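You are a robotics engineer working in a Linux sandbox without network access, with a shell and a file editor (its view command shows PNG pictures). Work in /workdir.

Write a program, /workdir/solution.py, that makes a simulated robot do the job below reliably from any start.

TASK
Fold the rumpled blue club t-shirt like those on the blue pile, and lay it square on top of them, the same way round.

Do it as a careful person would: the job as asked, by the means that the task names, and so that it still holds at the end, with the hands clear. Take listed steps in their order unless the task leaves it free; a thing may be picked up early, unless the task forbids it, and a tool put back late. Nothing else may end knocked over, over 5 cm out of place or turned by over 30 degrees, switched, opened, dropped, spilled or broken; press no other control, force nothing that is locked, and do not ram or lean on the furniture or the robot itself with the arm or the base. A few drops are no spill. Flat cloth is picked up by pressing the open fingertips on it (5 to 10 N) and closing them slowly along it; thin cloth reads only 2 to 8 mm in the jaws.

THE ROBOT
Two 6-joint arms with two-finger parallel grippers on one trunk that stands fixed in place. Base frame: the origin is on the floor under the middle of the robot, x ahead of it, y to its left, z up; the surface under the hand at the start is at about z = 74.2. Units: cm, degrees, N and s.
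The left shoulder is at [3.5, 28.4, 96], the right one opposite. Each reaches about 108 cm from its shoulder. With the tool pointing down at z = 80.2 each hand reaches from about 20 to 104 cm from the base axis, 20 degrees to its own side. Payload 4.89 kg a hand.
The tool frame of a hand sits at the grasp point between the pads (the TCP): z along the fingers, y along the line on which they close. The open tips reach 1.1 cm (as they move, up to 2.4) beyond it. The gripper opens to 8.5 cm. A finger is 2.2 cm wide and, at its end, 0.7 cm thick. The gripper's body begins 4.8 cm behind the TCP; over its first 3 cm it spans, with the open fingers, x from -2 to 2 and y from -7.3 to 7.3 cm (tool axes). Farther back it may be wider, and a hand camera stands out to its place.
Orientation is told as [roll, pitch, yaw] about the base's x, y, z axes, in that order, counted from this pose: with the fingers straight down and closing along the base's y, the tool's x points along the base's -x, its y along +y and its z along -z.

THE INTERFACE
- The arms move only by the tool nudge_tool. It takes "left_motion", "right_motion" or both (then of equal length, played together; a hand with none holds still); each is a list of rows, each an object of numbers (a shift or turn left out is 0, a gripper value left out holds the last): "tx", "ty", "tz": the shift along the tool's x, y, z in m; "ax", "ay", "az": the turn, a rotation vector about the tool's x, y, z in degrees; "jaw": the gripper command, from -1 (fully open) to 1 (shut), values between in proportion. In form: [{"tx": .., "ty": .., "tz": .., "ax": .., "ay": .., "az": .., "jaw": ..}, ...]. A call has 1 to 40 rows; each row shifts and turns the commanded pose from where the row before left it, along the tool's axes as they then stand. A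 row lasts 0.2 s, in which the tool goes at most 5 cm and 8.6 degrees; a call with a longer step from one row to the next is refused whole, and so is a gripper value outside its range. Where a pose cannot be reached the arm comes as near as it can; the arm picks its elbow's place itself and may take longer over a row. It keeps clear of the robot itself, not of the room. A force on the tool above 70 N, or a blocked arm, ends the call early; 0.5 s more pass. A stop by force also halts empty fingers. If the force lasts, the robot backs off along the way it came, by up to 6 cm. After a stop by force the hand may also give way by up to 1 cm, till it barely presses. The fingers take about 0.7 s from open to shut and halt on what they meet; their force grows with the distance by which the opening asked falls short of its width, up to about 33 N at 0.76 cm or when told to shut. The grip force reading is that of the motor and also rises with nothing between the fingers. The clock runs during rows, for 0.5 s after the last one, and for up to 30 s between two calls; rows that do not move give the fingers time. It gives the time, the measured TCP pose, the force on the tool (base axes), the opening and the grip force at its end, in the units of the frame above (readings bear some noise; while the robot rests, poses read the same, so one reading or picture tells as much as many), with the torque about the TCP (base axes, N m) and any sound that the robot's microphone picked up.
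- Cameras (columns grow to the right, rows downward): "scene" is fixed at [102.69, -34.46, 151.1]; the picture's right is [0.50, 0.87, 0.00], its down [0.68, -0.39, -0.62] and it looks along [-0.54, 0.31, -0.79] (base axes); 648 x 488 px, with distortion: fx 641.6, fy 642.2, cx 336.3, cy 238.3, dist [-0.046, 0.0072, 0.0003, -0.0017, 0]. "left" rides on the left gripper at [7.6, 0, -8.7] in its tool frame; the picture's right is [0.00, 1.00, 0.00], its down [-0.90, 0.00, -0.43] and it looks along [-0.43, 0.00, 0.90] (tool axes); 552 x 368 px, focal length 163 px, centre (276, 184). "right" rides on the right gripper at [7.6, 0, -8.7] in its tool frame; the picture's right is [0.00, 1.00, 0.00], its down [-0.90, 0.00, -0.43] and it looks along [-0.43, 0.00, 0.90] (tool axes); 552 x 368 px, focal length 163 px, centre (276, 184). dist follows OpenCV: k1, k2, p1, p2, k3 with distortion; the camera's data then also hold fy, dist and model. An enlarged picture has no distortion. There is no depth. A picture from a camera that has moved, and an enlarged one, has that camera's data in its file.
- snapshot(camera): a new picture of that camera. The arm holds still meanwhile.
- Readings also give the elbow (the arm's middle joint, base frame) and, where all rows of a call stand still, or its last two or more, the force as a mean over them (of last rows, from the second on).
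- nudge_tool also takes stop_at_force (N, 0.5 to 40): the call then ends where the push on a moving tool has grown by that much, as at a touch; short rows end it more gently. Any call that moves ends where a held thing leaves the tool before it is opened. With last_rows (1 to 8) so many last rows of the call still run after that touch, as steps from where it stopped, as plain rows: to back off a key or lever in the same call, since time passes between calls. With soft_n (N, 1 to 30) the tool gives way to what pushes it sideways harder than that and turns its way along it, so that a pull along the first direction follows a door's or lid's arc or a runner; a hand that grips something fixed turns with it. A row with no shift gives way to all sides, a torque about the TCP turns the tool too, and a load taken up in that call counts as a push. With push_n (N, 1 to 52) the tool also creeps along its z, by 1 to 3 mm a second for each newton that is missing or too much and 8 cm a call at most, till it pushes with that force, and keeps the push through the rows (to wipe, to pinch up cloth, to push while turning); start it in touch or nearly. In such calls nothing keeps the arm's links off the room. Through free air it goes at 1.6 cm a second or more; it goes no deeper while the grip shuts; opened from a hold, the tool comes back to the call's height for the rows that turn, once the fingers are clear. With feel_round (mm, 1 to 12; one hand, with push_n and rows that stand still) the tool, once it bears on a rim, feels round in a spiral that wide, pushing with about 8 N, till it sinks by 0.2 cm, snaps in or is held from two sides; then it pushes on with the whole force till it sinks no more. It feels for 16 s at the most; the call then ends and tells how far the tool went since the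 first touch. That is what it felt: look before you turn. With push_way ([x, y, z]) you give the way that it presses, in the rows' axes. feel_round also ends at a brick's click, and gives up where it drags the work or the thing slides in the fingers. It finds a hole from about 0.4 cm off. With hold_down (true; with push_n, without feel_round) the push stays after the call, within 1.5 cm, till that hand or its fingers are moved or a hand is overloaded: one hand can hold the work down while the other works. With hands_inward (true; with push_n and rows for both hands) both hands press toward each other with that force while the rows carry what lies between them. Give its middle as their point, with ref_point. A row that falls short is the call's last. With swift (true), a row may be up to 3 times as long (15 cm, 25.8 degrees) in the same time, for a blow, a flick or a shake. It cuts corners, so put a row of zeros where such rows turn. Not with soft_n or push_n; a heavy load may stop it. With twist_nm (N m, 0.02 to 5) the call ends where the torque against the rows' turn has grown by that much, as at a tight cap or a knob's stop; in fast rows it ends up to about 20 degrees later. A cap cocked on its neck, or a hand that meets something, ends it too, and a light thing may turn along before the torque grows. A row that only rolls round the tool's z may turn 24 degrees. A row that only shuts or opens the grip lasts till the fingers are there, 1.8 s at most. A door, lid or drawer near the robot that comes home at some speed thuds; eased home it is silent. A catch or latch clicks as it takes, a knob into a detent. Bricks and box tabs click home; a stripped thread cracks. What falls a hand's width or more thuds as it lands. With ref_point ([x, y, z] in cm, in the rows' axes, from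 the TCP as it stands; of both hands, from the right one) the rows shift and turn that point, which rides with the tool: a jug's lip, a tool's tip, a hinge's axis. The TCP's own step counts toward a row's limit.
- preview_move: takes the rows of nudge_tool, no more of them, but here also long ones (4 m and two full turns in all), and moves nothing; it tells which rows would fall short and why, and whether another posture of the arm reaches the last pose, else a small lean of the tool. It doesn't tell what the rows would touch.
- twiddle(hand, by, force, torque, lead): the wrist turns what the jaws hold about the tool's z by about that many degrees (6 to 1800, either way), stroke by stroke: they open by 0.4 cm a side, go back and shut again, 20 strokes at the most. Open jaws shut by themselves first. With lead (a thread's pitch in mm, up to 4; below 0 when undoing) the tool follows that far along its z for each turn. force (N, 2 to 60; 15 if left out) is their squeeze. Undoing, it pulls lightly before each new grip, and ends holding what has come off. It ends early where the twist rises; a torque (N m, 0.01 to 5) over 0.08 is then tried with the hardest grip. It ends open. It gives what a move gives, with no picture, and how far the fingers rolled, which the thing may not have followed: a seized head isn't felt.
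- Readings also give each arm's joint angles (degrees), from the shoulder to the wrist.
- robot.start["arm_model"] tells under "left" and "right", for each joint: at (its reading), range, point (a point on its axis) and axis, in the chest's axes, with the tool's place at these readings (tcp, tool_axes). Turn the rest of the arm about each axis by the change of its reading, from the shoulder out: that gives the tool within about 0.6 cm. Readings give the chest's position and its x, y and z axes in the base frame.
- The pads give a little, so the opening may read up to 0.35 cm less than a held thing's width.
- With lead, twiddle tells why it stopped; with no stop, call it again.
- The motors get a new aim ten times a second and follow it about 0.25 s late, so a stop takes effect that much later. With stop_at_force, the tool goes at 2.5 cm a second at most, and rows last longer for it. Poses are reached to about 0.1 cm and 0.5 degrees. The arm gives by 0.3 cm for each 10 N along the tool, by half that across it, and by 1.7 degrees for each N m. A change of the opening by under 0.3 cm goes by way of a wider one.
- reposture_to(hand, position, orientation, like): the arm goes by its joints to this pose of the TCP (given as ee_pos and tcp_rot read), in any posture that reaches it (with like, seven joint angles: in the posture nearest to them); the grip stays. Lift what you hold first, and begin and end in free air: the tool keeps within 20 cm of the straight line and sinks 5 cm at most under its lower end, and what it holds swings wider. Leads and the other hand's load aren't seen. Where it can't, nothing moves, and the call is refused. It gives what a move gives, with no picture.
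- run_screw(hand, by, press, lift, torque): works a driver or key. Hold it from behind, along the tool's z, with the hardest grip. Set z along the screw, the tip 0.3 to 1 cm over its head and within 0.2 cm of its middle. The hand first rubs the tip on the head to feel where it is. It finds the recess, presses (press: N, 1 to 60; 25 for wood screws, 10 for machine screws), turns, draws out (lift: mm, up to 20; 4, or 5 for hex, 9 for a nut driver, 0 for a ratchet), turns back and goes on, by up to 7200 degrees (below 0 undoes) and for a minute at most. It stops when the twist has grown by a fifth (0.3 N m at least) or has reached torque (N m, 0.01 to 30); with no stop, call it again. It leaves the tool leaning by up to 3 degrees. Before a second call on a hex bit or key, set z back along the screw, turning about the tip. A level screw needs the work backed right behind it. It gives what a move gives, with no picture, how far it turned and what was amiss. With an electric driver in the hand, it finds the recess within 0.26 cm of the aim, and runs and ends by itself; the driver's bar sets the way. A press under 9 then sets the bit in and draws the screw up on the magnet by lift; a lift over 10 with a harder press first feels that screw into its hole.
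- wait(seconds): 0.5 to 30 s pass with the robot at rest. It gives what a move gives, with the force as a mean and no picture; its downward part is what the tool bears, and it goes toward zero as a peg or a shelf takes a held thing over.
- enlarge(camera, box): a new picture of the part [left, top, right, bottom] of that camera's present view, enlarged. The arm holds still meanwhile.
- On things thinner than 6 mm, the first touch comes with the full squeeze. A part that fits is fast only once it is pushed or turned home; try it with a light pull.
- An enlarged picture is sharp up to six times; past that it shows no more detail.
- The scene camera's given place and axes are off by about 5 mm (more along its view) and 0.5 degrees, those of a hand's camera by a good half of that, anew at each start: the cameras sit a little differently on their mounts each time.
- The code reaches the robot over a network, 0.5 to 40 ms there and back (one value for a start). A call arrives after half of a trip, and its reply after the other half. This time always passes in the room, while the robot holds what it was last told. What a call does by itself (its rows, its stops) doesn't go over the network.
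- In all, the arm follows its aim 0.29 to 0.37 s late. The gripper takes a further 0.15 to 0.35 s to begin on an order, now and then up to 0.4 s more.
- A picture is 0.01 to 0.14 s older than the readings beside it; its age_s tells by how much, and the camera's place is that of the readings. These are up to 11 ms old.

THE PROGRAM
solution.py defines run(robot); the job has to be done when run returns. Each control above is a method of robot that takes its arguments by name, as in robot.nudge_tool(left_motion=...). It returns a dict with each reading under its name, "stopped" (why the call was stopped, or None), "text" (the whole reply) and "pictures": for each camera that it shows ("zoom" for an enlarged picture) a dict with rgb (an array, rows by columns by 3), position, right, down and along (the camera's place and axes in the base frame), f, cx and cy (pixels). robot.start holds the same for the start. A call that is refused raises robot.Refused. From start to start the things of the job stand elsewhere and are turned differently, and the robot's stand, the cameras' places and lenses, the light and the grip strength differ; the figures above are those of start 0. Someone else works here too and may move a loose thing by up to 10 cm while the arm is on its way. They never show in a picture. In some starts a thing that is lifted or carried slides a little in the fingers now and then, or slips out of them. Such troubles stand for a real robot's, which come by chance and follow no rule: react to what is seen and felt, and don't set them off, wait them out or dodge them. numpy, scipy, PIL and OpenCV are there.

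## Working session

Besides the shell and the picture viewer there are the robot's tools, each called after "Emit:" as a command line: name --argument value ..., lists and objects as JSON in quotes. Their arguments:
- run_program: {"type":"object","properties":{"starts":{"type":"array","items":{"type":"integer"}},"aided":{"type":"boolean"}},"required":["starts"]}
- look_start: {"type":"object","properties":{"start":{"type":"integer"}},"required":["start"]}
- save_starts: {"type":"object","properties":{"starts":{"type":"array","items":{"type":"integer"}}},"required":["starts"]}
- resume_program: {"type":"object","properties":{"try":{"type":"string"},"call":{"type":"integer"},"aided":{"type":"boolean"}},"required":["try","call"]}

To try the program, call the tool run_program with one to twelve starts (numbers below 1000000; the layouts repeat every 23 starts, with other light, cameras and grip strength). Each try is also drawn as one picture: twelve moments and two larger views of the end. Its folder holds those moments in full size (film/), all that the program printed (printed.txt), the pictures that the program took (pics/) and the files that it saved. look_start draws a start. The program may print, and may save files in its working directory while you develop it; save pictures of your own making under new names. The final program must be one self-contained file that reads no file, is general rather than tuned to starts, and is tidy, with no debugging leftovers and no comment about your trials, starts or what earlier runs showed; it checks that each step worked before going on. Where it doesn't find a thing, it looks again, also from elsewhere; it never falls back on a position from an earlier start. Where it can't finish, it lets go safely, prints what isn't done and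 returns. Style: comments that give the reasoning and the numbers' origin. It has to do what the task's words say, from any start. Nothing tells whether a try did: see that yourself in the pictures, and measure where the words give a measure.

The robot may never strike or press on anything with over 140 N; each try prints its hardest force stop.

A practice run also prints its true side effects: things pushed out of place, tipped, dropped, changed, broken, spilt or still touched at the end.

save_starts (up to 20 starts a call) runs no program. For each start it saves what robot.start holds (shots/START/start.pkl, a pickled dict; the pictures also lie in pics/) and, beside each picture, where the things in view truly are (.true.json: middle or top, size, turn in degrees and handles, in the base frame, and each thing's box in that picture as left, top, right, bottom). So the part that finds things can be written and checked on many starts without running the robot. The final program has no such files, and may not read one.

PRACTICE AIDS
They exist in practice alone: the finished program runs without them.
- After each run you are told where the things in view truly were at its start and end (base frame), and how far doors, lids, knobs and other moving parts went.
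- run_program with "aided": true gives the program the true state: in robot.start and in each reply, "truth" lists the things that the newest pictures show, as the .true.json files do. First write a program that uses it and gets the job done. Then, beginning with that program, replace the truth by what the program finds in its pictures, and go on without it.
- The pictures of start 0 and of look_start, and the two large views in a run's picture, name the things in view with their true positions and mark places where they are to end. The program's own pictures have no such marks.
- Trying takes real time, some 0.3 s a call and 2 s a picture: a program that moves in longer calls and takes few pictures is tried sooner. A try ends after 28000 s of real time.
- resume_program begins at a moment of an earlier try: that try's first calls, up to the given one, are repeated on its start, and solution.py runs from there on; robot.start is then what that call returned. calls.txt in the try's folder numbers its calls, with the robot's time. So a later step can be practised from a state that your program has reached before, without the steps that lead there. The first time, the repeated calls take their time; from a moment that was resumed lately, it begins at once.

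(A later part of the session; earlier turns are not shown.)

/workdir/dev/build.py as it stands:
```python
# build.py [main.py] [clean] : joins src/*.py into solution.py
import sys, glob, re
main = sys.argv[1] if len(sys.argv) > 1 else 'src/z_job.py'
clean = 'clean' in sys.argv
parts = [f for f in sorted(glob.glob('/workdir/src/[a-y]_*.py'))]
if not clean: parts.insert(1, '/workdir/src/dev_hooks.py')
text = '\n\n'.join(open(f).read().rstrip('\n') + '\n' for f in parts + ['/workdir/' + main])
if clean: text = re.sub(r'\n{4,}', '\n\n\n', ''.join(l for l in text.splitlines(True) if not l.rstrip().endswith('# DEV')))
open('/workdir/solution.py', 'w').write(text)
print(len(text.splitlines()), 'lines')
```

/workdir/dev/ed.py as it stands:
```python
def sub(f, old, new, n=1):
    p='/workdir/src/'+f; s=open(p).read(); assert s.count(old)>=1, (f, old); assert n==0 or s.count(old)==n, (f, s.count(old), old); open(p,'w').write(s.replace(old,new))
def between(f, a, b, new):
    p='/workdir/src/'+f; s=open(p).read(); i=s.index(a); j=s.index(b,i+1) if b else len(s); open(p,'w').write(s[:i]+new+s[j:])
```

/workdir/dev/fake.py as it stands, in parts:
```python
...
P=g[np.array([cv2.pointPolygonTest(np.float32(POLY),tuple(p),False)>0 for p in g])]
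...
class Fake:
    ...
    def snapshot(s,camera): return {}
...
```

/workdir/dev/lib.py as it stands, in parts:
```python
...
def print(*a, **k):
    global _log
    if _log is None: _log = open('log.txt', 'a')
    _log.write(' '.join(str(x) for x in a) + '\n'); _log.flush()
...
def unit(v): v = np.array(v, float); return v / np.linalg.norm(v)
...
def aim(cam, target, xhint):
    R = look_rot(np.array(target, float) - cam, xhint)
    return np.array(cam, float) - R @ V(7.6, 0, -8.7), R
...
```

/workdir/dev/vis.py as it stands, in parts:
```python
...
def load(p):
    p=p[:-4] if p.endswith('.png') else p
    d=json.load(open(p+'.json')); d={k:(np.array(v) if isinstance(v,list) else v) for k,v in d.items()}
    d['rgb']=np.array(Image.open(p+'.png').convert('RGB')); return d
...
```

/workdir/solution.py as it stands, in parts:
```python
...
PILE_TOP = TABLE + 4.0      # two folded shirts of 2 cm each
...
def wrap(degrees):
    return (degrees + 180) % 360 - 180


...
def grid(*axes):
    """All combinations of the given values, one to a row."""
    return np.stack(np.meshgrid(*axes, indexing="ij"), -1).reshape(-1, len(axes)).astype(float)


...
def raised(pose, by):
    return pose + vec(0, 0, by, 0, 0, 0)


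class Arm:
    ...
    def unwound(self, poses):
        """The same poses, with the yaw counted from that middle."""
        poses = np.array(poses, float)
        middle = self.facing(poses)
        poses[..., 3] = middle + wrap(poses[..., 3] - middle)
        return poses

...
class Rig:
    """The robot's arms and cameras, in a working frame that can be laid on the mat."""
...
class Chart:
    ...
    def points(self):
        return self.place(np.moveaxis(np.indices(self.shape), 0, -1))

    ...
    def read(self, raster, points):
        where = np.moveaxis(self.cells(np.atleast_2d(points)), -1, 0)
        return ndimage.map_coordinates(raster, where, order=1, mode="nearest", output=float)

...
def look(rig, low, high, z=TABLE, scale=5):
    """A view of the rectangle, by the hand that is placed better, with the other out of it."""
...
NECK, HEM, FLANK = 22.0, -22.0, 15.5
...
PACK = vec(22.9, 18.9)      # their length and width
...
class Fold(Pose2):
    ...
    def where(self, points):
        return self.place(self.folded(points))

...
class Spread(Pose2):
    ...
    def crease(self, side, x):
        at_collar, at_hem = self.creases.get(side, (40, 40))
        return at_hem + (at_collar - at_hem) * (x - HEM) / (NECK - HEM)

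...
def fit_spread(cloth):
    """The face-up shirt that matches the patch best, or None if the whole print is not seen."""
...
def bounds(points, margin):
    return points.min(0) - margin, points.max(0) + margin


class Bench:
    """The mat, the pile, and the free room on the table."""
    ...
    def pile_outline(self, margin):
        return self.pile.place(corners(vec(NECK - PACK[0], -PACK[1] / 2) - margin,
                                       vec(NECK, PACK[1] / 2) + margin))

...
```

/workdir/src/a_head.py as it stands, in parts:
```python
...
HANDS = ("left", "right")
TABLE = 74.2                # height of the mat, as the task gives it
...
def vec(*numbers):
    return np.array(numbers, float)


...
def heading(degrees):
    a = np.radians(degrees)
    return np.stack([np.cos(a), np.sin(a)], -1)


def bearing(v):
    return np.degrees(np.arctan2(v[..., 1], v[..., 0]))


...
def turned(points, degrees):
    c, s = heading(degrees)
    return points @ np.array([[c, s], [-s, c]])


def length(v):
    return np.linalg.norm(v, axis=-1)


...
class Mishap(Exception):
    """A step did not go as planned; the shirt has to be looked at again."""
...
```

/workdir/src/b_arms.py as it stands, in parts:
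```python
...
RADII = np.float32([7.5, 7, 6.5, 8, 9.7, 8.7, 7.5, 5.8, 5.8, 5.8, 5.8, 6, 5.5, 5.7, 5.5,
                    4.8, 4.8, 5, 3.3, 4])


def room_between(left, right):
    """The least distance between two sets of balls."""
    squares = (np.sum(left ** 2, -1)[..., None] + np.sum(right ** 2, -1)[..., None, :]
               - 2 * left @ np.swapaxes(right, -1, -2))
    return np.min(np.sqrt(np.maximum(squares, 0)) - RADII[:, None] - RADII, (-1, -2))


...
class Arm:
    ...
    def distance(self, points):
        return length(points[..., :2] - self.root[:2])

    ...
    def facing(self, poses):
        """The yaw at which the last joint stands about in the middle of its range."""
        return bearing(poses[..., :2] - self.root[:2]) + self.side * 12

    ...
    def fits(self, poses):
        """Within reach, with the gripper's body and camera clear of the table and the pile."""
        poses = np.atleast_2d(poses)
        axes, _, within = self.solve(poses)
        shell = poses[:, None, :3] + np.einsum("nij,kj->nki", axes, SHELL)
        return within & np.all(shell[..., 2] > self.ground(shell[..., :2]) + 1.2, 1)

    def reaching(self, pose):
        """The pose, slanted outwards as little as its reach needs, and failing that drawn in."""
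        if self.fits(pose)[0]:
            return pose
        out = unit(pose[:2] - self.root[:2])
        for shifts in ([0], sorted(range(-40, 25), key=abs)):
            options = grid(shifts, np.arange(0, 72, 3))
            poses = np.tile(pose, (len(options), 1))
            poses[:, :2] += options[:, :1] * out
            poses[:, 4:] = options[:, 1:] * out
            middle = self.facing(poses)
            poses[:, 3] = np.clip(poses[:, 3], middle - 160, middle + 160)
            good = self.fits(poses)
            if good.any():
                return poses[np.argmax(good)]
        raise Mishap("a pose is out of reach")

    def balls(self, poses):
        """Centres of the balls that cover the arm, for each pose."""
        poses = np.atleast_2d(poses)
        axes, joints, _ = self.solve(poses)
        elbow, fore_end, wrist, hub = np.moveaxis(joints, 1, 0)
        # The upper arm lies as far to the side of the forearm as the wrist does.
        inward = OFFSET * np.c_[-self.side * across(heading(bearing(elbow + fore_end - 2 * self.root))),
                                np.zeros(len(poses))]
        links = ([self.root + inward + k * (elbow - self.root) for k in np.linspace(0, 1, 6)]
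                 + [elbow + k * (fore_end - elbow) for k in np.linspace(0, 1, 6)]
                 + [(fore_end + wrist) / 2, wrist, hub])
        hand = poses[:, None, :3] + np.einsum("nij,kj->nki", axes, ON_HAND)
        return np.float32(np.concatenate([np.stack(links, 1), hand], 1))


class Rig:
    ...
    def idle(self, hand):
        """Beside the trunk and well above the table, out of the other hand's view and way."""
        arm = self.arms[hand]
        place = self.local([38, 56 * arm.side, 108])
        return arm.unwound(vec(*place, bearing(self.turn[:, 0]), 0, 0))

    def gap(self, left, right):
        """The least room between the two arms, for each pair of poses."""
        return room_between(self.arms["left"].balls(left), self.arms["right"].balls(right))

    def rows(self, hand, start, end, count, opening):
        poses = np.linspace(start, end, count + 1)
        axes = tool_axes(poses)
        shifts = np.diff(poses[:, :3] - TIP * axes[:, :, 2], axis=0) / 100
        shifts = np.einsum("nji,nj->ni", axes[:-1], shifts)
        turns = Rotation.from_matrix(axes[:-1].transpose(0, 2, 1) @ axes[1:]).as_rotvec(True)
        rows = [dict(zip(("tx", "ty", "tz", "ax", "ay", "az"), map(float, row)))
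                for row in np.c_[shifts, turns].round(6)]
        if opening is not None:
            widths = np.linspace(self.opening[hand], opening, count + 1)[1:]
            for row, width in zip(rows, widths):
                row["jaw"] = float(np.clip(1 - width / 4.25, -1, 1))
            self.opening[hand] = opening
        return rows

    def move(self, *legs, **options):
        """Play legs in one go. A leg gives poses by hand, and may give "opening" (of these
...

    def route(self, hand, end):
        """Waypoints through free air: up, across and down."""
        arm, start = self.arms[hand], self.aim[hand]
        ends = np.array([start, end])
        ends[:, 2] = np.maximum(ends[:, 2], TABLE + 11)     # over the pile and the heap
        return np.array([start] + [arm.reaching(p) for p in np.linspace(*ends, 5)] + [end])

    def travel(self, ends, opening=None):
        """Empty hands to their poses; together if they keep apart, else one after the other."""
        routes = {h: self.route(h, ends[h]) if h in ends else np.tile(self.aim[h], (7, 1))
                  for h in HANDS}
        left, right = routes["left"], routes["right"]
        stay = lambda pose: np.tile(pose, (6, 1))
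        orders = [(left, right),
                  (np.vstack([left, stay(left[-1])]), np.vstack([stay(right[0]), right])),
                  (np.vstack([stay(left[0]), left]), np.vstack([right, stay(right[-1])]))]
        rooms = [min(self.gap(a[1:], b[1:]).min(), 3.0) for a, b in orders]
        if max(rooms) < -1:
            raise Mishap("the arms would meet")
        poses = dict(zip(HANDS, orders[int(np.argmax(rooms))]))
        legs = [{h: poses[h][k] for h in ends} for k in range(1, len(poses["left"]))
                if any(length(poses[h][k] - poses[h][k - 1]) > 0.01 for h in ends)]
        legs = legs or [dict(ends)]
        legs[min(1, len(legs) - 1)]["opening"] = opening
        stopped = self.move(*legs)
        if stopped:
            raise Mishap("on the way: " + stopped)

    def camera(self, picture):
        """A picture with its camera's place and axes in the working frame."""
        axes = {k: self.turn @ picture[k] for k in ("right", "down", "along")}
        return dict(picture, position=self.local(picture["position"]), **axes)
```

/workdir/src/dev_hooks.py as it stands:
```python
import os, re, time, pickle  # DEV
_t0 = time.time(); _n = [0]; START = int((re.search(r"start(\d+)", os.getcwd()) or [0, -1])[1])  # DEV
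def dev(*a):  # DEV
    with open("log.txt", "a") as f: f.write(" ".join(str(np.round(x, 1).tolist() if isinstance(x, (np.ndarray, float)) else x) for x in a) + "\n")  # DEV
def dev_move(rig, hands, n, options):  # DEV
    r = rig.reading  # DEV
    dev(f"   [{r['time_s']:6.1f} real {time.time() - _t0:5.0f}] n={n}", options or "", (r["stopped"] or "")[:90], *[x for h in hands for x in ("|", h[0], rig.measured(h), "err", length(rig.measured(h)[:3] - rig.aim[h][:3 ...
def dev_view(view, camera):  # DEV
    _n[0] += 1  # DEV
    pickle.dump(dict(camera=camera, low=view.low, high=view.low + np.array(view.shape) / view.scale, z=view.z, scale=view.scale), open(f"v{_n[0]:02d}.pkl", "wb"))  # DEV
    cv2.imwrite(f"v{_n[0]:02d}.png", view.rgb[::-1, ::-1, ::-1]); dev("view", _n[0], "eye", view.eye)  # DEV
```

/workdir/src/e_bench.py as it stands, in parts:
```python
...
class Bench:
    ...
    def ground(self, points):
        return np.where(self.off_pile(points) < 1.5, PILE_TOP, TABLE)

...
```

View /workdir/dev/m1.png

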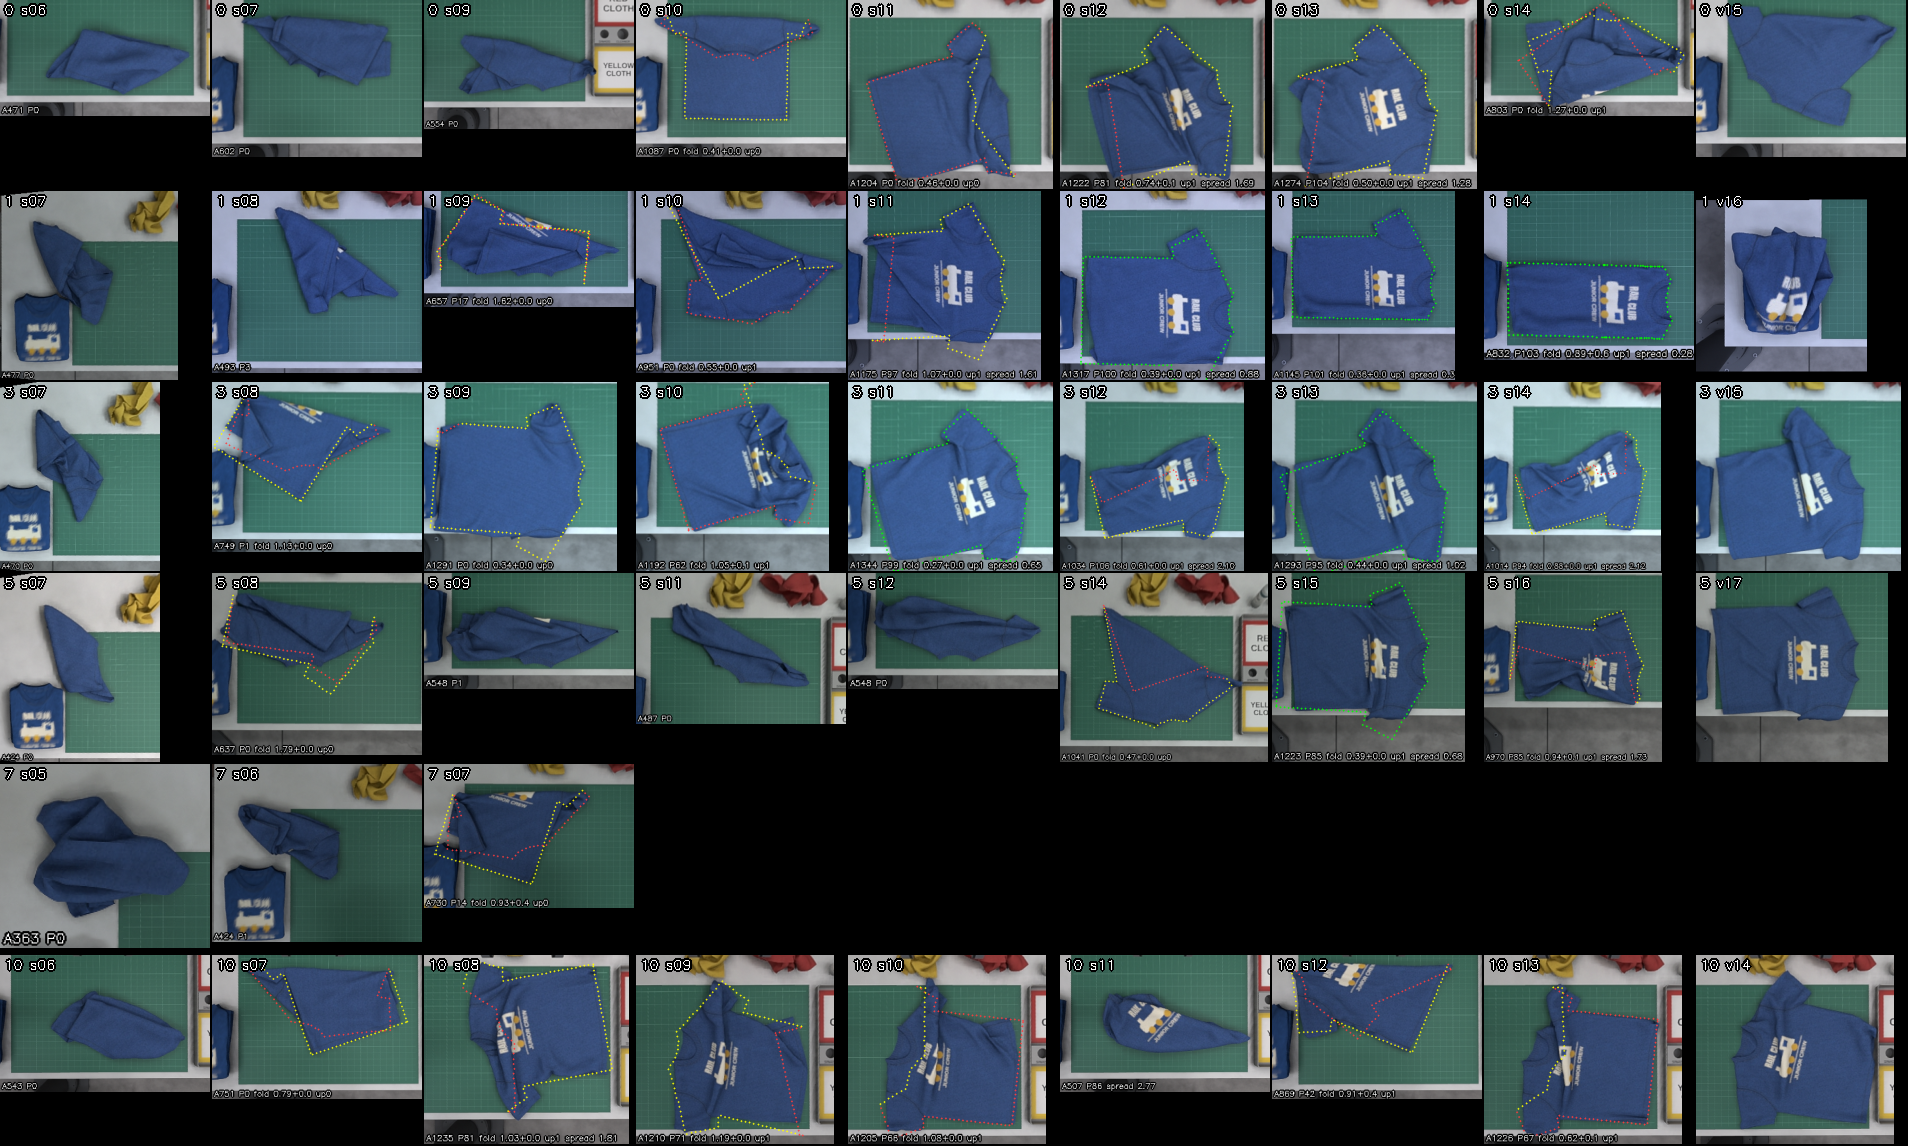

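View /workdir/dev/m.png

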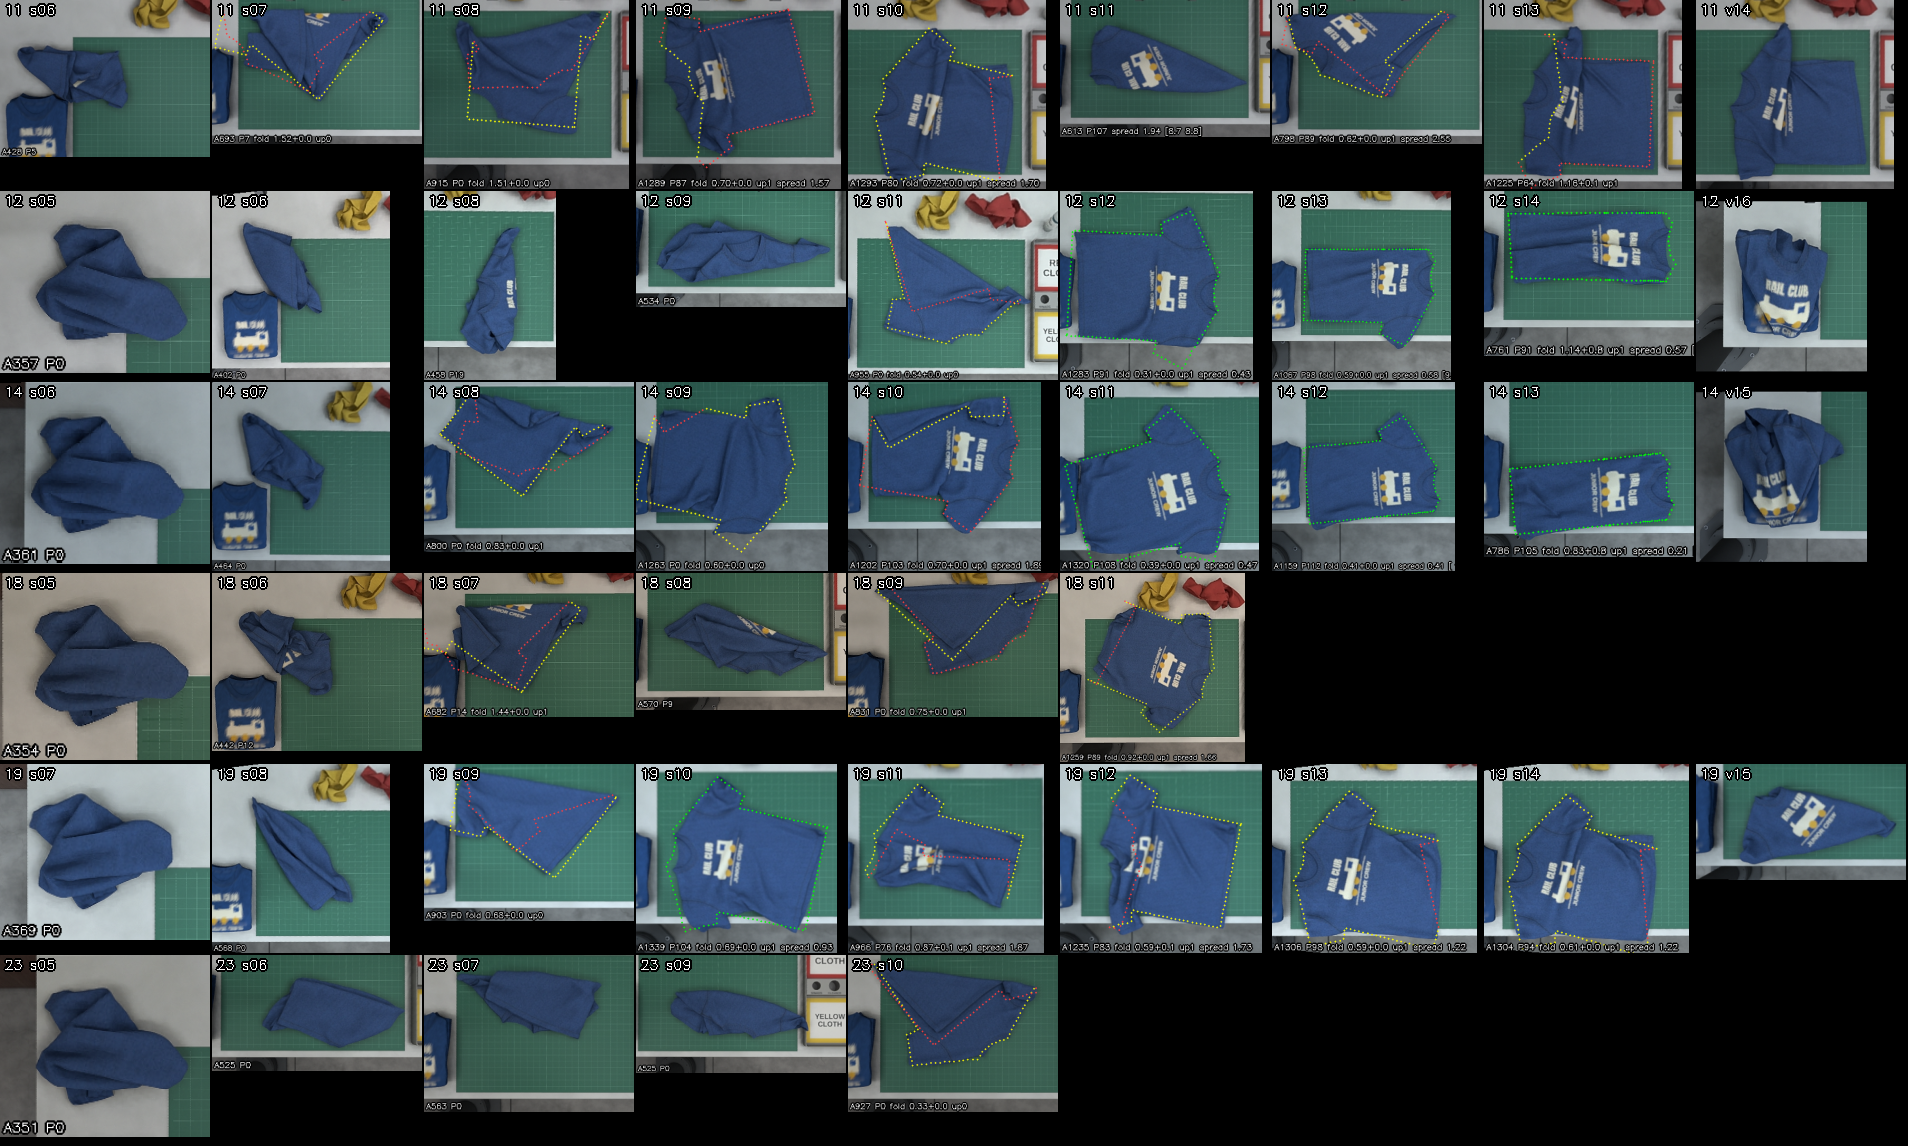

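```bash
cd /workdir; cp -r src dev/src_009; cat > /tmp/e1.py <<'EOF'
import sys; sys.path.insert(0,'/workdir/dev')
from ed import *
sub('b_arms.py','''                    4.8, 4.8, 5, 3.3, 4])
''','''                    4.8, 4.8, 5, 3.3, 4])
APART = 1.8                             # the robot refuses a move from 1.3 between the balls
LEANS = np.vstack([size * heading(np.arange(count) * 360 / count) for size, count
                   in ((0, 1), (10, 6), (20, 8), (30, 12), (40, 12), (50, 12), (60, 12))])
''')
between('b_arms.py','    def reaching(self, pose):','    def balls(self','''    def slants(self, pose):
        """The slants with which the fingertips can be at the pose's place, and their costs:
        best are a small one and the pose's own."""
        leans = np.vstack([pose[4:], turned(LEANS, bearing(pose[:2] - self.root[:2]))])
        poses = np.c_[np.tile(pose[:4], (len(leans), 1)), leans]
        middle = self.facing(pose)
        poses[:, 3] = np.clip(pose[3], middle - 155, middle + 155)
        # Slanted jaws need more height to open.
        lowest = self.ground(pose[:2]) + 1 + 1.2 * np.sin(np.radians(length(leans)))
        poses[:, 2] = np.maximum(pose[2], lowest)
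        costs = (length(leans) / 30) ** 2 + (length(leans - pose[4:]) / 20) ** 2
        good = self.fits(poses)
        return poses[good], costs[good]

    def reaching(self, pose):
        """The pose, slanted as its reach needs, and failing that drawn in or pushed out."""
        out = unit(pose[:2] - self.root[:2])
        for shift in sorted(range(-40, 25, 2), key=abs):
            poses, costs = self.slants(pose + vec(*shift * out, 0, 0, 0, 0))
            if len(poses):
                return poses[0] if self.fits(pose)[0] else poses[np.argmin(costs)]
        raise Mishap("a pose is out of reach")

    def stretch(self, points, z):
        """The distance at table height that is as hard to reach as these points at height z."""
        return self.distance(points) + 0.4 * max(z - 90, 0)

    def rough(self, points, z):
        """Poses at these points with about the outward slant that their distance needs."""
        lean = np.interp(self.stretch(points, z), [88, 95, 100, 104, 107], [0, 14, 27, 40, 55])
        return np.c_[points, np.full(len(points), z), self.facing(points),
                     lean[:, None] * heading(bearing(points - self.root[:2]))]

''')
sub('b_arms.py','''    def rows(self, hand,''','''    def best_pair(self, options):
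        """From poses and costs by hand, the cheapest that keep the arms apart, and their cost.
        A hand that is not named is idle."""
        sets = [options.get(h) or (self.idle(h)[None], np.zeros(1)) for h in HANDS]
        costs = sets[0][1][:, None] + sets[1][1]
        if costs.size:
            left, right = (self.arms[h].balls(poses) for h, (poses, _) in zip(HANDS, sets))
            order = np.argsort(costs, axis=None)[:6000]
            for batch in np.split(order, [8, 100, 800, 2500]):
                i, j = np.unravel_index(batch, costs.shape)
                for k in np.flatnonzero(room_between(left[i], right[j]) >= APART):
                    poses = dict(left=sets[0][0][i[k]], right=sets[1][0][j[k]])
                    return {h: poses[h] for h in options}, costs[i[k], j[k]]
        return None, np.inf

    def together(self, wanted):
        """The wanted poses, slanted so that they are within reach and apart, and failing that
        all shifted alike. Also gives the length of that shift."""
        for size in (0, 1.5, 3, 5, 8, 12, 17, 23):
            found = [self.best_pair({h: self.arms[h].slants(pose + vec(*shift, 0, 0, 0, 0))
                                     for h, pose in wanted.items()})
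                     for shift in size * heading(np.arange(0, 360, 45 if size else 360))]
            poses, _ = min(found, key=lambda pair: pair[1])
            if poses:
                return poses, size
        raise Mishap("the hands cannot be there together")

    def sweep(self, poses, stations):
        """The poses that take one hand, or two as if joined by a bar, through stations:
        (middle, height, turn from now, span or None). Also gives a cost for all that had to
        be slanted or shifted. Long stretches are divided, so that a turn goes round."""
        places = np.array([pose[:2] for pose in poses.values()])
        middle = places.mean(0)
        spokes = dict(zip(poses, (0.5 * unit(place - middle) for place in places)))
        yaws = {h: pose[3] for h, pose in poses.items()}
        last = vec(*middle, np.mean([pose[2] for pose in poses.values()]), 0,
                   length(places[0] - places[-1]))
        path, cost = [], 0.0
        for place, z, turn, span in stations:
            station = vec(*place, z, turn, span or last[4])
            pieces = max(length(station[:3] - last[:3]) / 14.5, abs(station[3] - last[3]) / 17)
            for state in np.linspace(last, station, int(pieces) + 2)[1:]:
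                wanted = {h: vec(*state[:2] + turned(spokes[h], state[3]) * state[4], state[2],
                                 yaws[h] + state[3], *turned(pose[4:], state[3] - last[3]))
                          for h, pose in poses.items()}
                poses, shift = self.together(wanted)
                path.append(poses)
                # High up a shift does no harm; low down it moves the cloth on the table.
                cost += shift * np.interp(state[2] - TABLE, [8, 35], [1, 0.1])
                cost += 0.1 * sum((length(pose[4:]) / 30) ** 2 for pose in poses.values())
                last = state
        return path, cost

    def rows(self, hand,''')
between('b_arms.py','    def route(self, hand, end):','    def camera(self','''    def route(self, hand, end):
        """Waypoints through free air: up, across and down."""
        arm, start = self.arms[hand], self.aim[hand]
        ends = np.array([start, end])
        ends[:, 2] = np.maximum(ends[:, 2], TABLE + 11)     # over the pile and the heap
        return np.array([start] + [arm.reaching(p) for p in np.linspace(*ends, 5)] + [end])

    def travel(self, ends, opening=None, detour=True):
        """Empty hands to their poses: together if they keep apart, else one after the other,
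        else by way of their idle places."""
        routes = {h: self.route(h, ends[h]) if h in ends else np.tile(self.aim[h], (7, 1))
                  for h in HANDS}
        left, right = routes["left"], routes["right"]
        stay = lambda pose: np.tile(pose, (6, 1))
        orders = [(left, right),
                  (np.vstack([left, stay(left[-1])]), np.vstack([stay(right[0]), right])),
                  (np.vstack([stay(left[0]), left]), np.vstack([right, stay(right[-1])]))]
        dense = lambda poses: np.linspace(poses[:-1], poses[1:], 4)[1:].reshape(-1, 6)
        rooms = [min(self.gap(dense(a), dense(b)).min(), APART) for a, b in orders]
        if max(rooms) < 0.5 and detour and len(ends) == 2:
            self.travel({h: self.idle(h) for h in HANDS}, detour=False)
            return self.travel(ends, opening, detour=False)
        if max(rooms) < min(-1, self.gap(left[0], right[0])[0] - 1):
            raise Mishap("the arms would meet")
        poses = dict(zip(HANDS, orders[int(np.argmax(rooms))]))
        legs = [{h: poses[h][k] for h in ends} for k in range(1, len(poses["left"]))
                if any(length(poses[h][k] - poses[h][k - 1]) > 0.01 for h in ends)]
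        legs = legs or [dict(ends)]
        legs[min(1, len(legs) - 1)]["opening"] = opening
        stopped = self.move(*legs)
        if stopped:
            raise Mishap("on the way: " + stopped)

''')
sub('b_arms.py','''        if opening is not None:
            widths = np.linspace(self.opening[hand], opening, count + 1)[1:]
            for row, width in zip(rows, widths):
                row["jaw"] = float(np.clip(1 - width / 4.25, -1, 1))
            self.opening[hand] = opening
''','''        opening = self.opening[hand] if opening is None else opening
        for row, width in zip(rows, np.linspace(self.opening[hand], opening, count + 1)[1:]):
            row["jaw"] = float(np.clip(1 - width / 4.25, -1, 1))
        self.opening[hand] = opening
''')
sub('dev_hooks.py','''(r["stopped"] or "")[:90],''','''(r["stopped"] or "")[:90], re.findall(r"[^.\\n]*(?:short|block|reach|sound|heard)[^\\n]*", r["text"])[:2] or "",''')
EOF
python3 /tmp/e1.py; tail -22 runs/009_start1/calls.txt | cut -c1-150; tail -12 runs/009_start12/calls.txt | cut -c1-120;  tail -12 runs/009_start14/calls.txt | cut -c1-120; tail -22 runs/009_start1/log.txt | cut -c1-220; cat dev/lib.py | head -40
```

```text
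71 214.6 s nudge_tool
72 216.7 s nudge_tool
73 221.8 s nudge_tool
74 221.8 s enlarge
75 226.3 s nudge_tool
76 227.8 s nudge_tool
77 235.3 s nudge_tool
78 238.7 s nudge_tool
79 240.8 s nudge_tool
80 245.0 s nudge_tool
81 245.0 s enlarge
82 247.6 s nudge_tool
83 247.6 s enlarge
84 250.2 s nudge_tool
85 251.8 s nudge_tool
86 259.6 s nudge_tool
87 263.9 s nudge_tool
88 264.0 s snapshot
89 266.5 s nudge_tool
90 268.5 s nudge_tool
91 271.6 s nudge_tool
92 271.6 s enlarge
81 217.5 s nudge_tool
82 217.5 s enlarge
83 220.0 s nudge_tool
84 221.3 s nudge_tool
85 227.8 s nudge_tool
86 228.9 s nudge_tool
87 233.2 s nudge_tool
88 233.2 s snapshot
89 235.7 s nudge_tool
90 237.8 s nudge_tool
91 241.0 s nudge_tool
92 241.0 s enlarge
74 218.7 s enlarge
75 223.1 s nudge_tool
76 223.1 s enlarge
77 226.5 s nudge_tool
78 228.1 s nudge_tool
79 230.2 s nudge_tool
80 234.7 s nudge_tool
81 234.8 s snapshot
82 237.3 s nudge_tool
83 239.4 s nudge_tool
84 245.1 s nudge_tool
85 245.1 s enlarge
  tuck 1 [0.0, 0.0, 0.0] 0.0 0.4
STEP tuck
   [ 226.3 real  1527] n=17   | l [21.5, -1.9, 81.0, -91.0, -0.2, 0.1] err 0.4 F [-0.4, -0.7, -0.4] w2.66 g0.0 | r [20.6, -39.6, 81.1, -90.8, -0.2, 0.0] err 0.1 F [-0.1, 0.0, -0.4] w2.61 g0.0
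   [ 227.8 real  1532] n=4   | l [21.4, -2.2, 74.4, -95.0, -0.1, -0.1] err 0.2 F [-1.1, -1.3, 3.9] w2.66 g0.7 | r [20.6, -39.5, 74.4, -95.1, 0.1, 0.1] err 0.1 F [0.2, 0.1, 2.7] w2.61 g0.2
   [ 235.3 real  1593] n=8   | l [21.4, -2.3, 76.6, -90.8, 0.0, 0.2] err 0.2 F [0.4, -0.6, 0.4] w0.24 g39.5 | r [20.7, -39.5, 76.6, -91.2, 0.2, -0.1] err 0.1 F [0.1, 0.4, -0.3] w0.32 g16.8
   [ 238.7 real  1620] n=13   | l [20.7, -2.3, 75.6, -90.8, 0.0, 0.0] err 0.2 F [-0.4, 0.1, 0.4] w0.24 g40.0 | r [20.0, -39.5, 75.4, -91.3, -0.2, 0.3] err 0.0 F [-0.1, 0.1, 0.0] w0.32 g17.5
   [ 240.8 real  1631] n=4   | l [22.0, -2.3, 83.6, -90.8, 0.1, -0.0] err 0.2 F [-0.6, 0.2, -0.4] w3.57 g0.0 | r [21.5, -39.5, 83.5, -91.3, -0.1, 0.3] err 0.2 F [-0.3, 0.4, 0.0] w3.54 g0.1
   [ 245.0 real  1633] n=17   | l [45.4, 59.5, 107.6, -45.5, -0.1, -0.5] err 0.5 F [0.6, 0.5, -0.2] w3.57 g0.1 | r [23.4, -20.4, 109.0, 0.1, -1.1, -0.4] err 0.2 F [0.6, 0.3, 0.2] w3.54 g0.0
view 14 eye [16.0, -20.3, 120.2]
STATE 14 A832 P103 fold 0.89+0.6 up1 spread 0.28 [ 9.1 10.9] [10.2  8.4]
   [ 247.6 real  1635] n=8   | l [45.1, 59.5, 108.1, -45.0, 0.1, 0.5] err 0.1 F [0.8, 0.1, 0.0] w3.57 g0.2 | r [20.2, 10.5, 101.5, 0.0, -4.1, 0.2] err 0.1 F [-0.1, -0.1, -0.1] w3.54 g0.0
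view 15 eye [13.3, 10.5, 113.0]
pile [13.3, 10.4] 1.8 0.7
STEP stack
   [ 250.2 real  1637] n=9   | l [45.0, 59.4, 108.1, -45.0, -0.1, -0.3] err 0.1 F [-0.4, -0.1, 0.9] w3.57 g0.1 | r [11.7, -21.7, 81.4, 0.5, -0.4, 0.3] err 0.3 F [-0.3, 1.0, 0.8] w3.54 g0.0
   [ 251.8 real  1641] n=4   | r [11.8, -21.6, 74.3, -2.9, 0.2, -0.0] err 0.2 F [-0.7, 0.0, 2.5] w3.54 g1.0
   [ 259.6 real  1683] n=8   | r [11.9, -21.6, 76.5, 1.0, 0.4, -0.1] err 0.2 F [-0.1, -0.2, -0.5] w0.24 g39.7
   [ 263.9 real  1707] n=18   | r [27.8, 10.9, 104.1, 91.6, -0.2, -0.1] err 0.2 F [0.1, 0.3, -0.9] w0.24 g40.0
   [ 266.5 real  1728] n=9   | r [3.1, 10.0, 79.4, 91.9, 0.2, 0.0] err 0.3 F [-0.4, -0.1, 0.8] w0.24 g40.6
   [ 268.5 real  1737] n=4   | r [1.6, 9.9, 87.1, 91.9, 0.3, 0.0] err 0.3 F [-0.5, -0.9, 0.4] w3.52 g0.0
   [ 271.6 real  1739] n=12   | l [45.0, 59.4, 107.9, -45.5, -0.4, 0.2] err 0.1 F [0.3, -0.4, 0.0] w3.57 g0.1 | r [20.1, 10.3, 105.1, -0.1, -4.0, -0.2] err 0.3 F [0.8, -0.6, -0.5] w3.52 g0.2
view 16 eye [13.2, 10.3, 116.7]
import time, os, re
import numpy as np
from scipy.spatial.transform import Rotation as Rot

_log = None
def print(*a, **k):
    global _log
    if _log is None: _log = open('log.txt', 'a')
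    _log.write(' '.join(str(x) for x in a) + '\n'); _log.flush()
R0 = np.diag([-1.0, 1.0, -1.0])
def rot(rpy): return Rot.from_euler('xyz', rpy, degrees=True).as_matrix() @ R0
def V(*a): return np.array(a, float)
def jaw(w): return float(np.clip(1 - 2 * w / 8.5, -1, 1))
def tip(w): return 2.4 - (5.668 - np.sqrt(5.7**2 - (w / 2 - .6)**2))
def look_rot(z, xhint):
    z = np.array(z, float); z /= np.linalg.norm(z)
    x = np.array(xhint, float); x -= z * (x @ z); x /= np.linalg.norm(x)
    return np.stack([x, np.cross(z, x), z], 1)
def start_no():
    m = re.search(r'start(\d+)', os.getcwd()); return int(m.group(1)) if m else -1

class Arms:
    def __init__(s, robot):
        s.robot = robot; s.r = robot.start; s.t0 = time.time()
        s.cmd = {h: s.pose(h) for h in ('left', 'right')}
        s.w = {h: (0 if s.r[h+'_grasp_force'] > 5 else s.r[h+'_grip_width']) for h in ('left', 'right')}
    def pose(s, h):
        return np.array(s.r[h+'_ee_pos'], float), rot(s.r[h+'_tcp_rot'])
    def log(s, tag):
        r = s.r
        print(f"[{r['time_s']:6.1f} real {time.time()-s.t0:6.0f}] {tag} stop={r['stopped']}", ' | '.join(
            f"{h[0]} {r[h+'_ee_pos']} {r[h+'_tcp_rot']} F{r[h+'_wrist_force']} w{r[h+'_grip_width']} g{r[h+'_grasp_force']}" for h in ('left', 'right')), flush=True)
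    def go(s, *legs, tag='', step=4.0, turn=8.0, **kw):
        """each leg: dict(left=(p,R,w), right=(p,R,w), n=rows or step=cm per row); None keeps"""
        hands = [h for h in ('left', 'right') if any(h in l for l in legs)]
        rows = {h: [] for h in hands}
        for l in legs:
            tg = {}; n = l.get('n', 1)
            for h in hands:
                t = tuple(l.get(h, ())) + (None,) * 3
```

```bash
cd /workdir; cat > src/f_holds.py <<'EOF'
# ---------------------------------------------------------------- where to hold
# Costs are on one scale throughout: 1 is a slant of 20 degrees, 10 is hardly worth trying.

CARRY_REACH = 103.0         # from the first joint's axis, with the tool slanted outwards
LEAST_REACH = 34.0
STRICT, LOOSE = 5.0, 1.5    # cost of jaws that close along the hands' line, not across it


def askew_cost(degrees, strictness):
    return strictness * (np.abs((degrees + 90) % 180 - 90) / 90) ** 1.5


def pinch_poses(arm, point, line, strictness):
    """Poses that pinch at the point, and their costs. The tool slants only across the jaws,
    so that both fingertips bear."""
    turn, lean = grid(np.arange(-180, 180, 15), np.arange(-40, 41, 5)).T
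    yaw = bearing(line) + turn
    way, slant = heading(yaw), np.radians(lean)[:, None]
    # A slanted fingertip, 2.2 cm wide, touches with its trailing edge.
    place = point + way * 0.7 * np.tanh(4 * slant)
    height = arm.ground(point) + 1.1 * np.abs(np.sin(slant))
    poses = arm.unwound(np.c_[place, height, yaw, way * lean[:, None]])
    costs = askew_cost(turn, strictness) + (lean / 20) ** 2
    good = arm.fits(poses) & arm.fits(raised(poses, 2))
    return poses[good], costs[good]


def choose_grips(rig, points, line, strictness, goals):
    """Pinch poses by hand (or None) and their cost. `goals` tells for each hand where it will
    set the cloth down and how far it will have turned by then, which its wrist must allow."""
    options = {}
    for hand, point in points.items():
        arm = rig.arms[hand]
        poses, costs = pinch_poses(arm, point, line, strictness)
        end, turn = goals[hand]
        down = np.tile(arm.rough(end[None], TABLE + 6), (len(poses), 1))
        roll = poses[:, 3] + turn - down[:, 3]
        down[:, 3] += roll
        if len(poses):
            costs = costs + (roll / 150) ** 2 + 4 * ~arm.fits(down) + 4 * (np.abs(roll) > 155)
        options[hand] = poses, costs
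    return rig.best_pair(options)
EOF
cat > src/g_hands.py <<'EOF'
# ---------------------------------------------------------------- handling cloth

PRESS = 6.5         # N on the open fingertips; the task asks for 5 to 10
HELD = 0.1          # cm: cloth reads 0.2 to 0.8 in the jaws, empty jaws read 0


class Hands:
    """Pinching, carrying and letting go."""

    def __init__(self, rig):
        self.rig = rig
        self.holding = []

    def go(self, *legs, **options):
        stopped = self.rig.move(*legs, **options)
        if stopped:
            raise Mishap(stopped)

    def check(self):
        empty = [h for h in self.holding if self.rig.width(h) < HELD]
        if empty:
            raise Mishap(f"nothing in the {empty[0]} hand")

    def poses(self):
        return {h: self.rig.aim[h] for h in self.holding}

    def middle(self):
        return np.mean([pose[:2] for pose in self.poses().values()], 0)

    def bar(self):
        """From the right hand to the left."""
        return self.rig.aim["left"][:2] - self.rig.aim["right"][:2]

    def pinch(self, grips, opening):
        """Press the open fingertips on the cloth, close them along it, and lift a little."""
        rig = self.rig
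        at = lambda z, **more: dict({h: raised(pose, z) for h, pose in grips.items()}, **more)
        above = at(7)
        if not all(rig.arms[h].fits(pose)[0] for h, pose in above.items()):
            above, _ = rig.together(above)
        rig.travel({h: above.get(h, rig.idle(h)) for h in HANDS}, opening)
        self.go(at(2), at(0.6, step=1))
        self.holding = list(grips)
        self.go(at(0.6, rows=4), at(0.6, opening=0), push_n=PRESS)
        self.go(at(2, step=1))
        self.check()

    def carry(self, stations, step=4.9):
        path, _ = self.rig.sweep(self.poses(), stations)
        self.go(*[dict(poses, step=step) for poses in path])
        self.check()

    def stretch(self, most):
        """Draw the hands apart until the cloth between them is just taut."""
        to = lambda span: self.rig.sweep(
            self.poses(), [(self.middle(), self.rig.aim["left"][2], 0, span)])[0]
        if most - length(self.bar()) > 0.5:
            taut = self.rig.move(*to(most), stop_at_force=2.5)
            self.check()
            if taut:        # the stop comes 0.3 s late, that is 0.8 cm a hand
                self.go(*to(length(self.bar()) - 1.0))
        dev("span", length(self.bar()))  # DEV

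    def release(self, way):
        """Open, and brush the pinched ridge outwards while rising."""
        poses, self.holding = self.poses(), []
        away = lambda z: self.rig.together(
            {h: pose + vec(*1.5 * way, z, 0, 0, 0) for h, pose in poses.items()})[0]
        self.go(dict(poses, opening=3.5), away(0.5), away(8))
EOF
cat >> src/dev_hooks.py <<'EOF'
class DevResume:  # DEV
    def __init__(s, robot):  # DEV
        s.r = robot; s.start = robot.start  # DEV
        if robot.start["time_s"] > 1:  # DEV
            o = pickle.load(open(f"/workdir/shots/{START % 23}/start.pkl", "rb")); s.start = {**o, **{k: v for k, v in robot.start.items() if k not in ("pictures", "arm_model")}}  # DEV
    def __getattr__(s, k): return getattr(s.r, k)  # DEV
EOF
cat > dev/x_stack.py <<'EOF'
def run(robot):
    rig = Rig(DevResume(robot)); hands = Hands(rig); bench = Bench(rig); cloth = bench.heap
    spread = fit_spread(cloth); pile = bench.pile
    x = NECK - PACK[0]
    pts = spread.place([(x, spread.crease(1, x) - 1.9), (x, 1.9 - spread.crease(-1, x))])
    turn = wrap(pile.angle - spread.angle); way = -heading(pile.angle); end = pile.place([x + 1, 0])
    goals = {h: (pile.place([x, s * 7.4]), turn) for h, s in zip(HANDS, (1, -1))}
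    grips, cost = choose_grips(rig, dict(left=pts[0], right=pts[1]), unit(pts[0] - pts[1]), STRICT, goals)
    dev(grips, cost, pts, turn)
    hands.pinch(grips, 2.6)
    robot.snapshot(camera="scene")
    hands.carry([(hands.middle(), TABLE + 13, 0, None)], 3.5); robot.snapshot(camera="scene")
    hands.carry([(hands.middle(), TABLE + 28, 0, None)], 3.5); robot.snapshot(camera="scene")
    hands.carry([(end - 24 * way, PILE_TOP + 25, turn, None)], 3.5); robot.snapshot(camera="scene")
    hands.carry([(end - 23 * way, PILE_TOP + 21, 0, None), (end - 14 * way, PILE_TOP + 13, 0, None)], 3.5); robot.snapshot(camera="scene")
    hands.carry([(end - 6 * way, PILE_TOP + 5.5, 0, None), (end, PILE_TOP + 1.5, 0, None)], 3); robot.snapshot(camera="scene")
    hands.release(way)
    look(rig, *bounds(bench.pile_outline(0), 9), PILE_TOP + 1.0, 10); robot.snapshot(camera="scene")
EOF
python3 dev/build.py dev/x_stack.py; cat > /tmp/t1.py <<'EOF'
import sys; sys.path.insert(0,'/workdir/dev')
import fake, os, numpy as np
from fake import *
f=Fake(12); d='/workdir/runs/fake_start12'; os.makedirs(d,exist_ok=True); os.chdir(d); open('log.txt','w')
Q=P.copy(); f.F=abs(Q[:,1])<9.3; f.L=f.F*1.; Q[:,1]=np.where(f.F,Q[:,1],np.sign(Q[:,1])*18.6-Q[:,1]); f.W=f.O+(np.c_[Q[:,1],-Q[:,0]]+[12,-23])@f.R.T
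sp=importlib.util.spec_from_file_location('solution','/workdir/solution.py'); S=importlib.util.module_from_spec(sp); sys.modules['solution']=S; sp.loader.exec_module(S)
init=S.Rig.__init__
def hook(self,r): init(self,r); S._rig=self
S.Rig.__init__=hook
S.run(f); print(f.notes,f.mingap); print(open('log.txt').read()[-2500:])
EOF
python3 /tmp/t1.py
```

```text
1126 linesTraceback (most recent call last):
  File "/tmp/t1.py", line 10, in <module>
    S.run(f); print(f.notes,f.mingap); print(open('log.txt').read()[-2500:])
    ~~~~~^^^
  File "/workdir/solution.py", line 1110, in run
    rig = Rig(DevResume(robot)); hands = Hands(rig); bench = Bench(rig); cloth = bench.heap
                                                             ~~~~~^^^^^
  File "/workdir/solution.py", line 929, in __init__
    self.pile = self.find_pile(None)
                ~~~~~~~~~~~~~~^^^^^^
  File "/workdir/solution.py", line 972, in find_pile
    raise Stuck("the blue pile is not to be seen")
solution.Stuck: the blue pile is not to be seen
```

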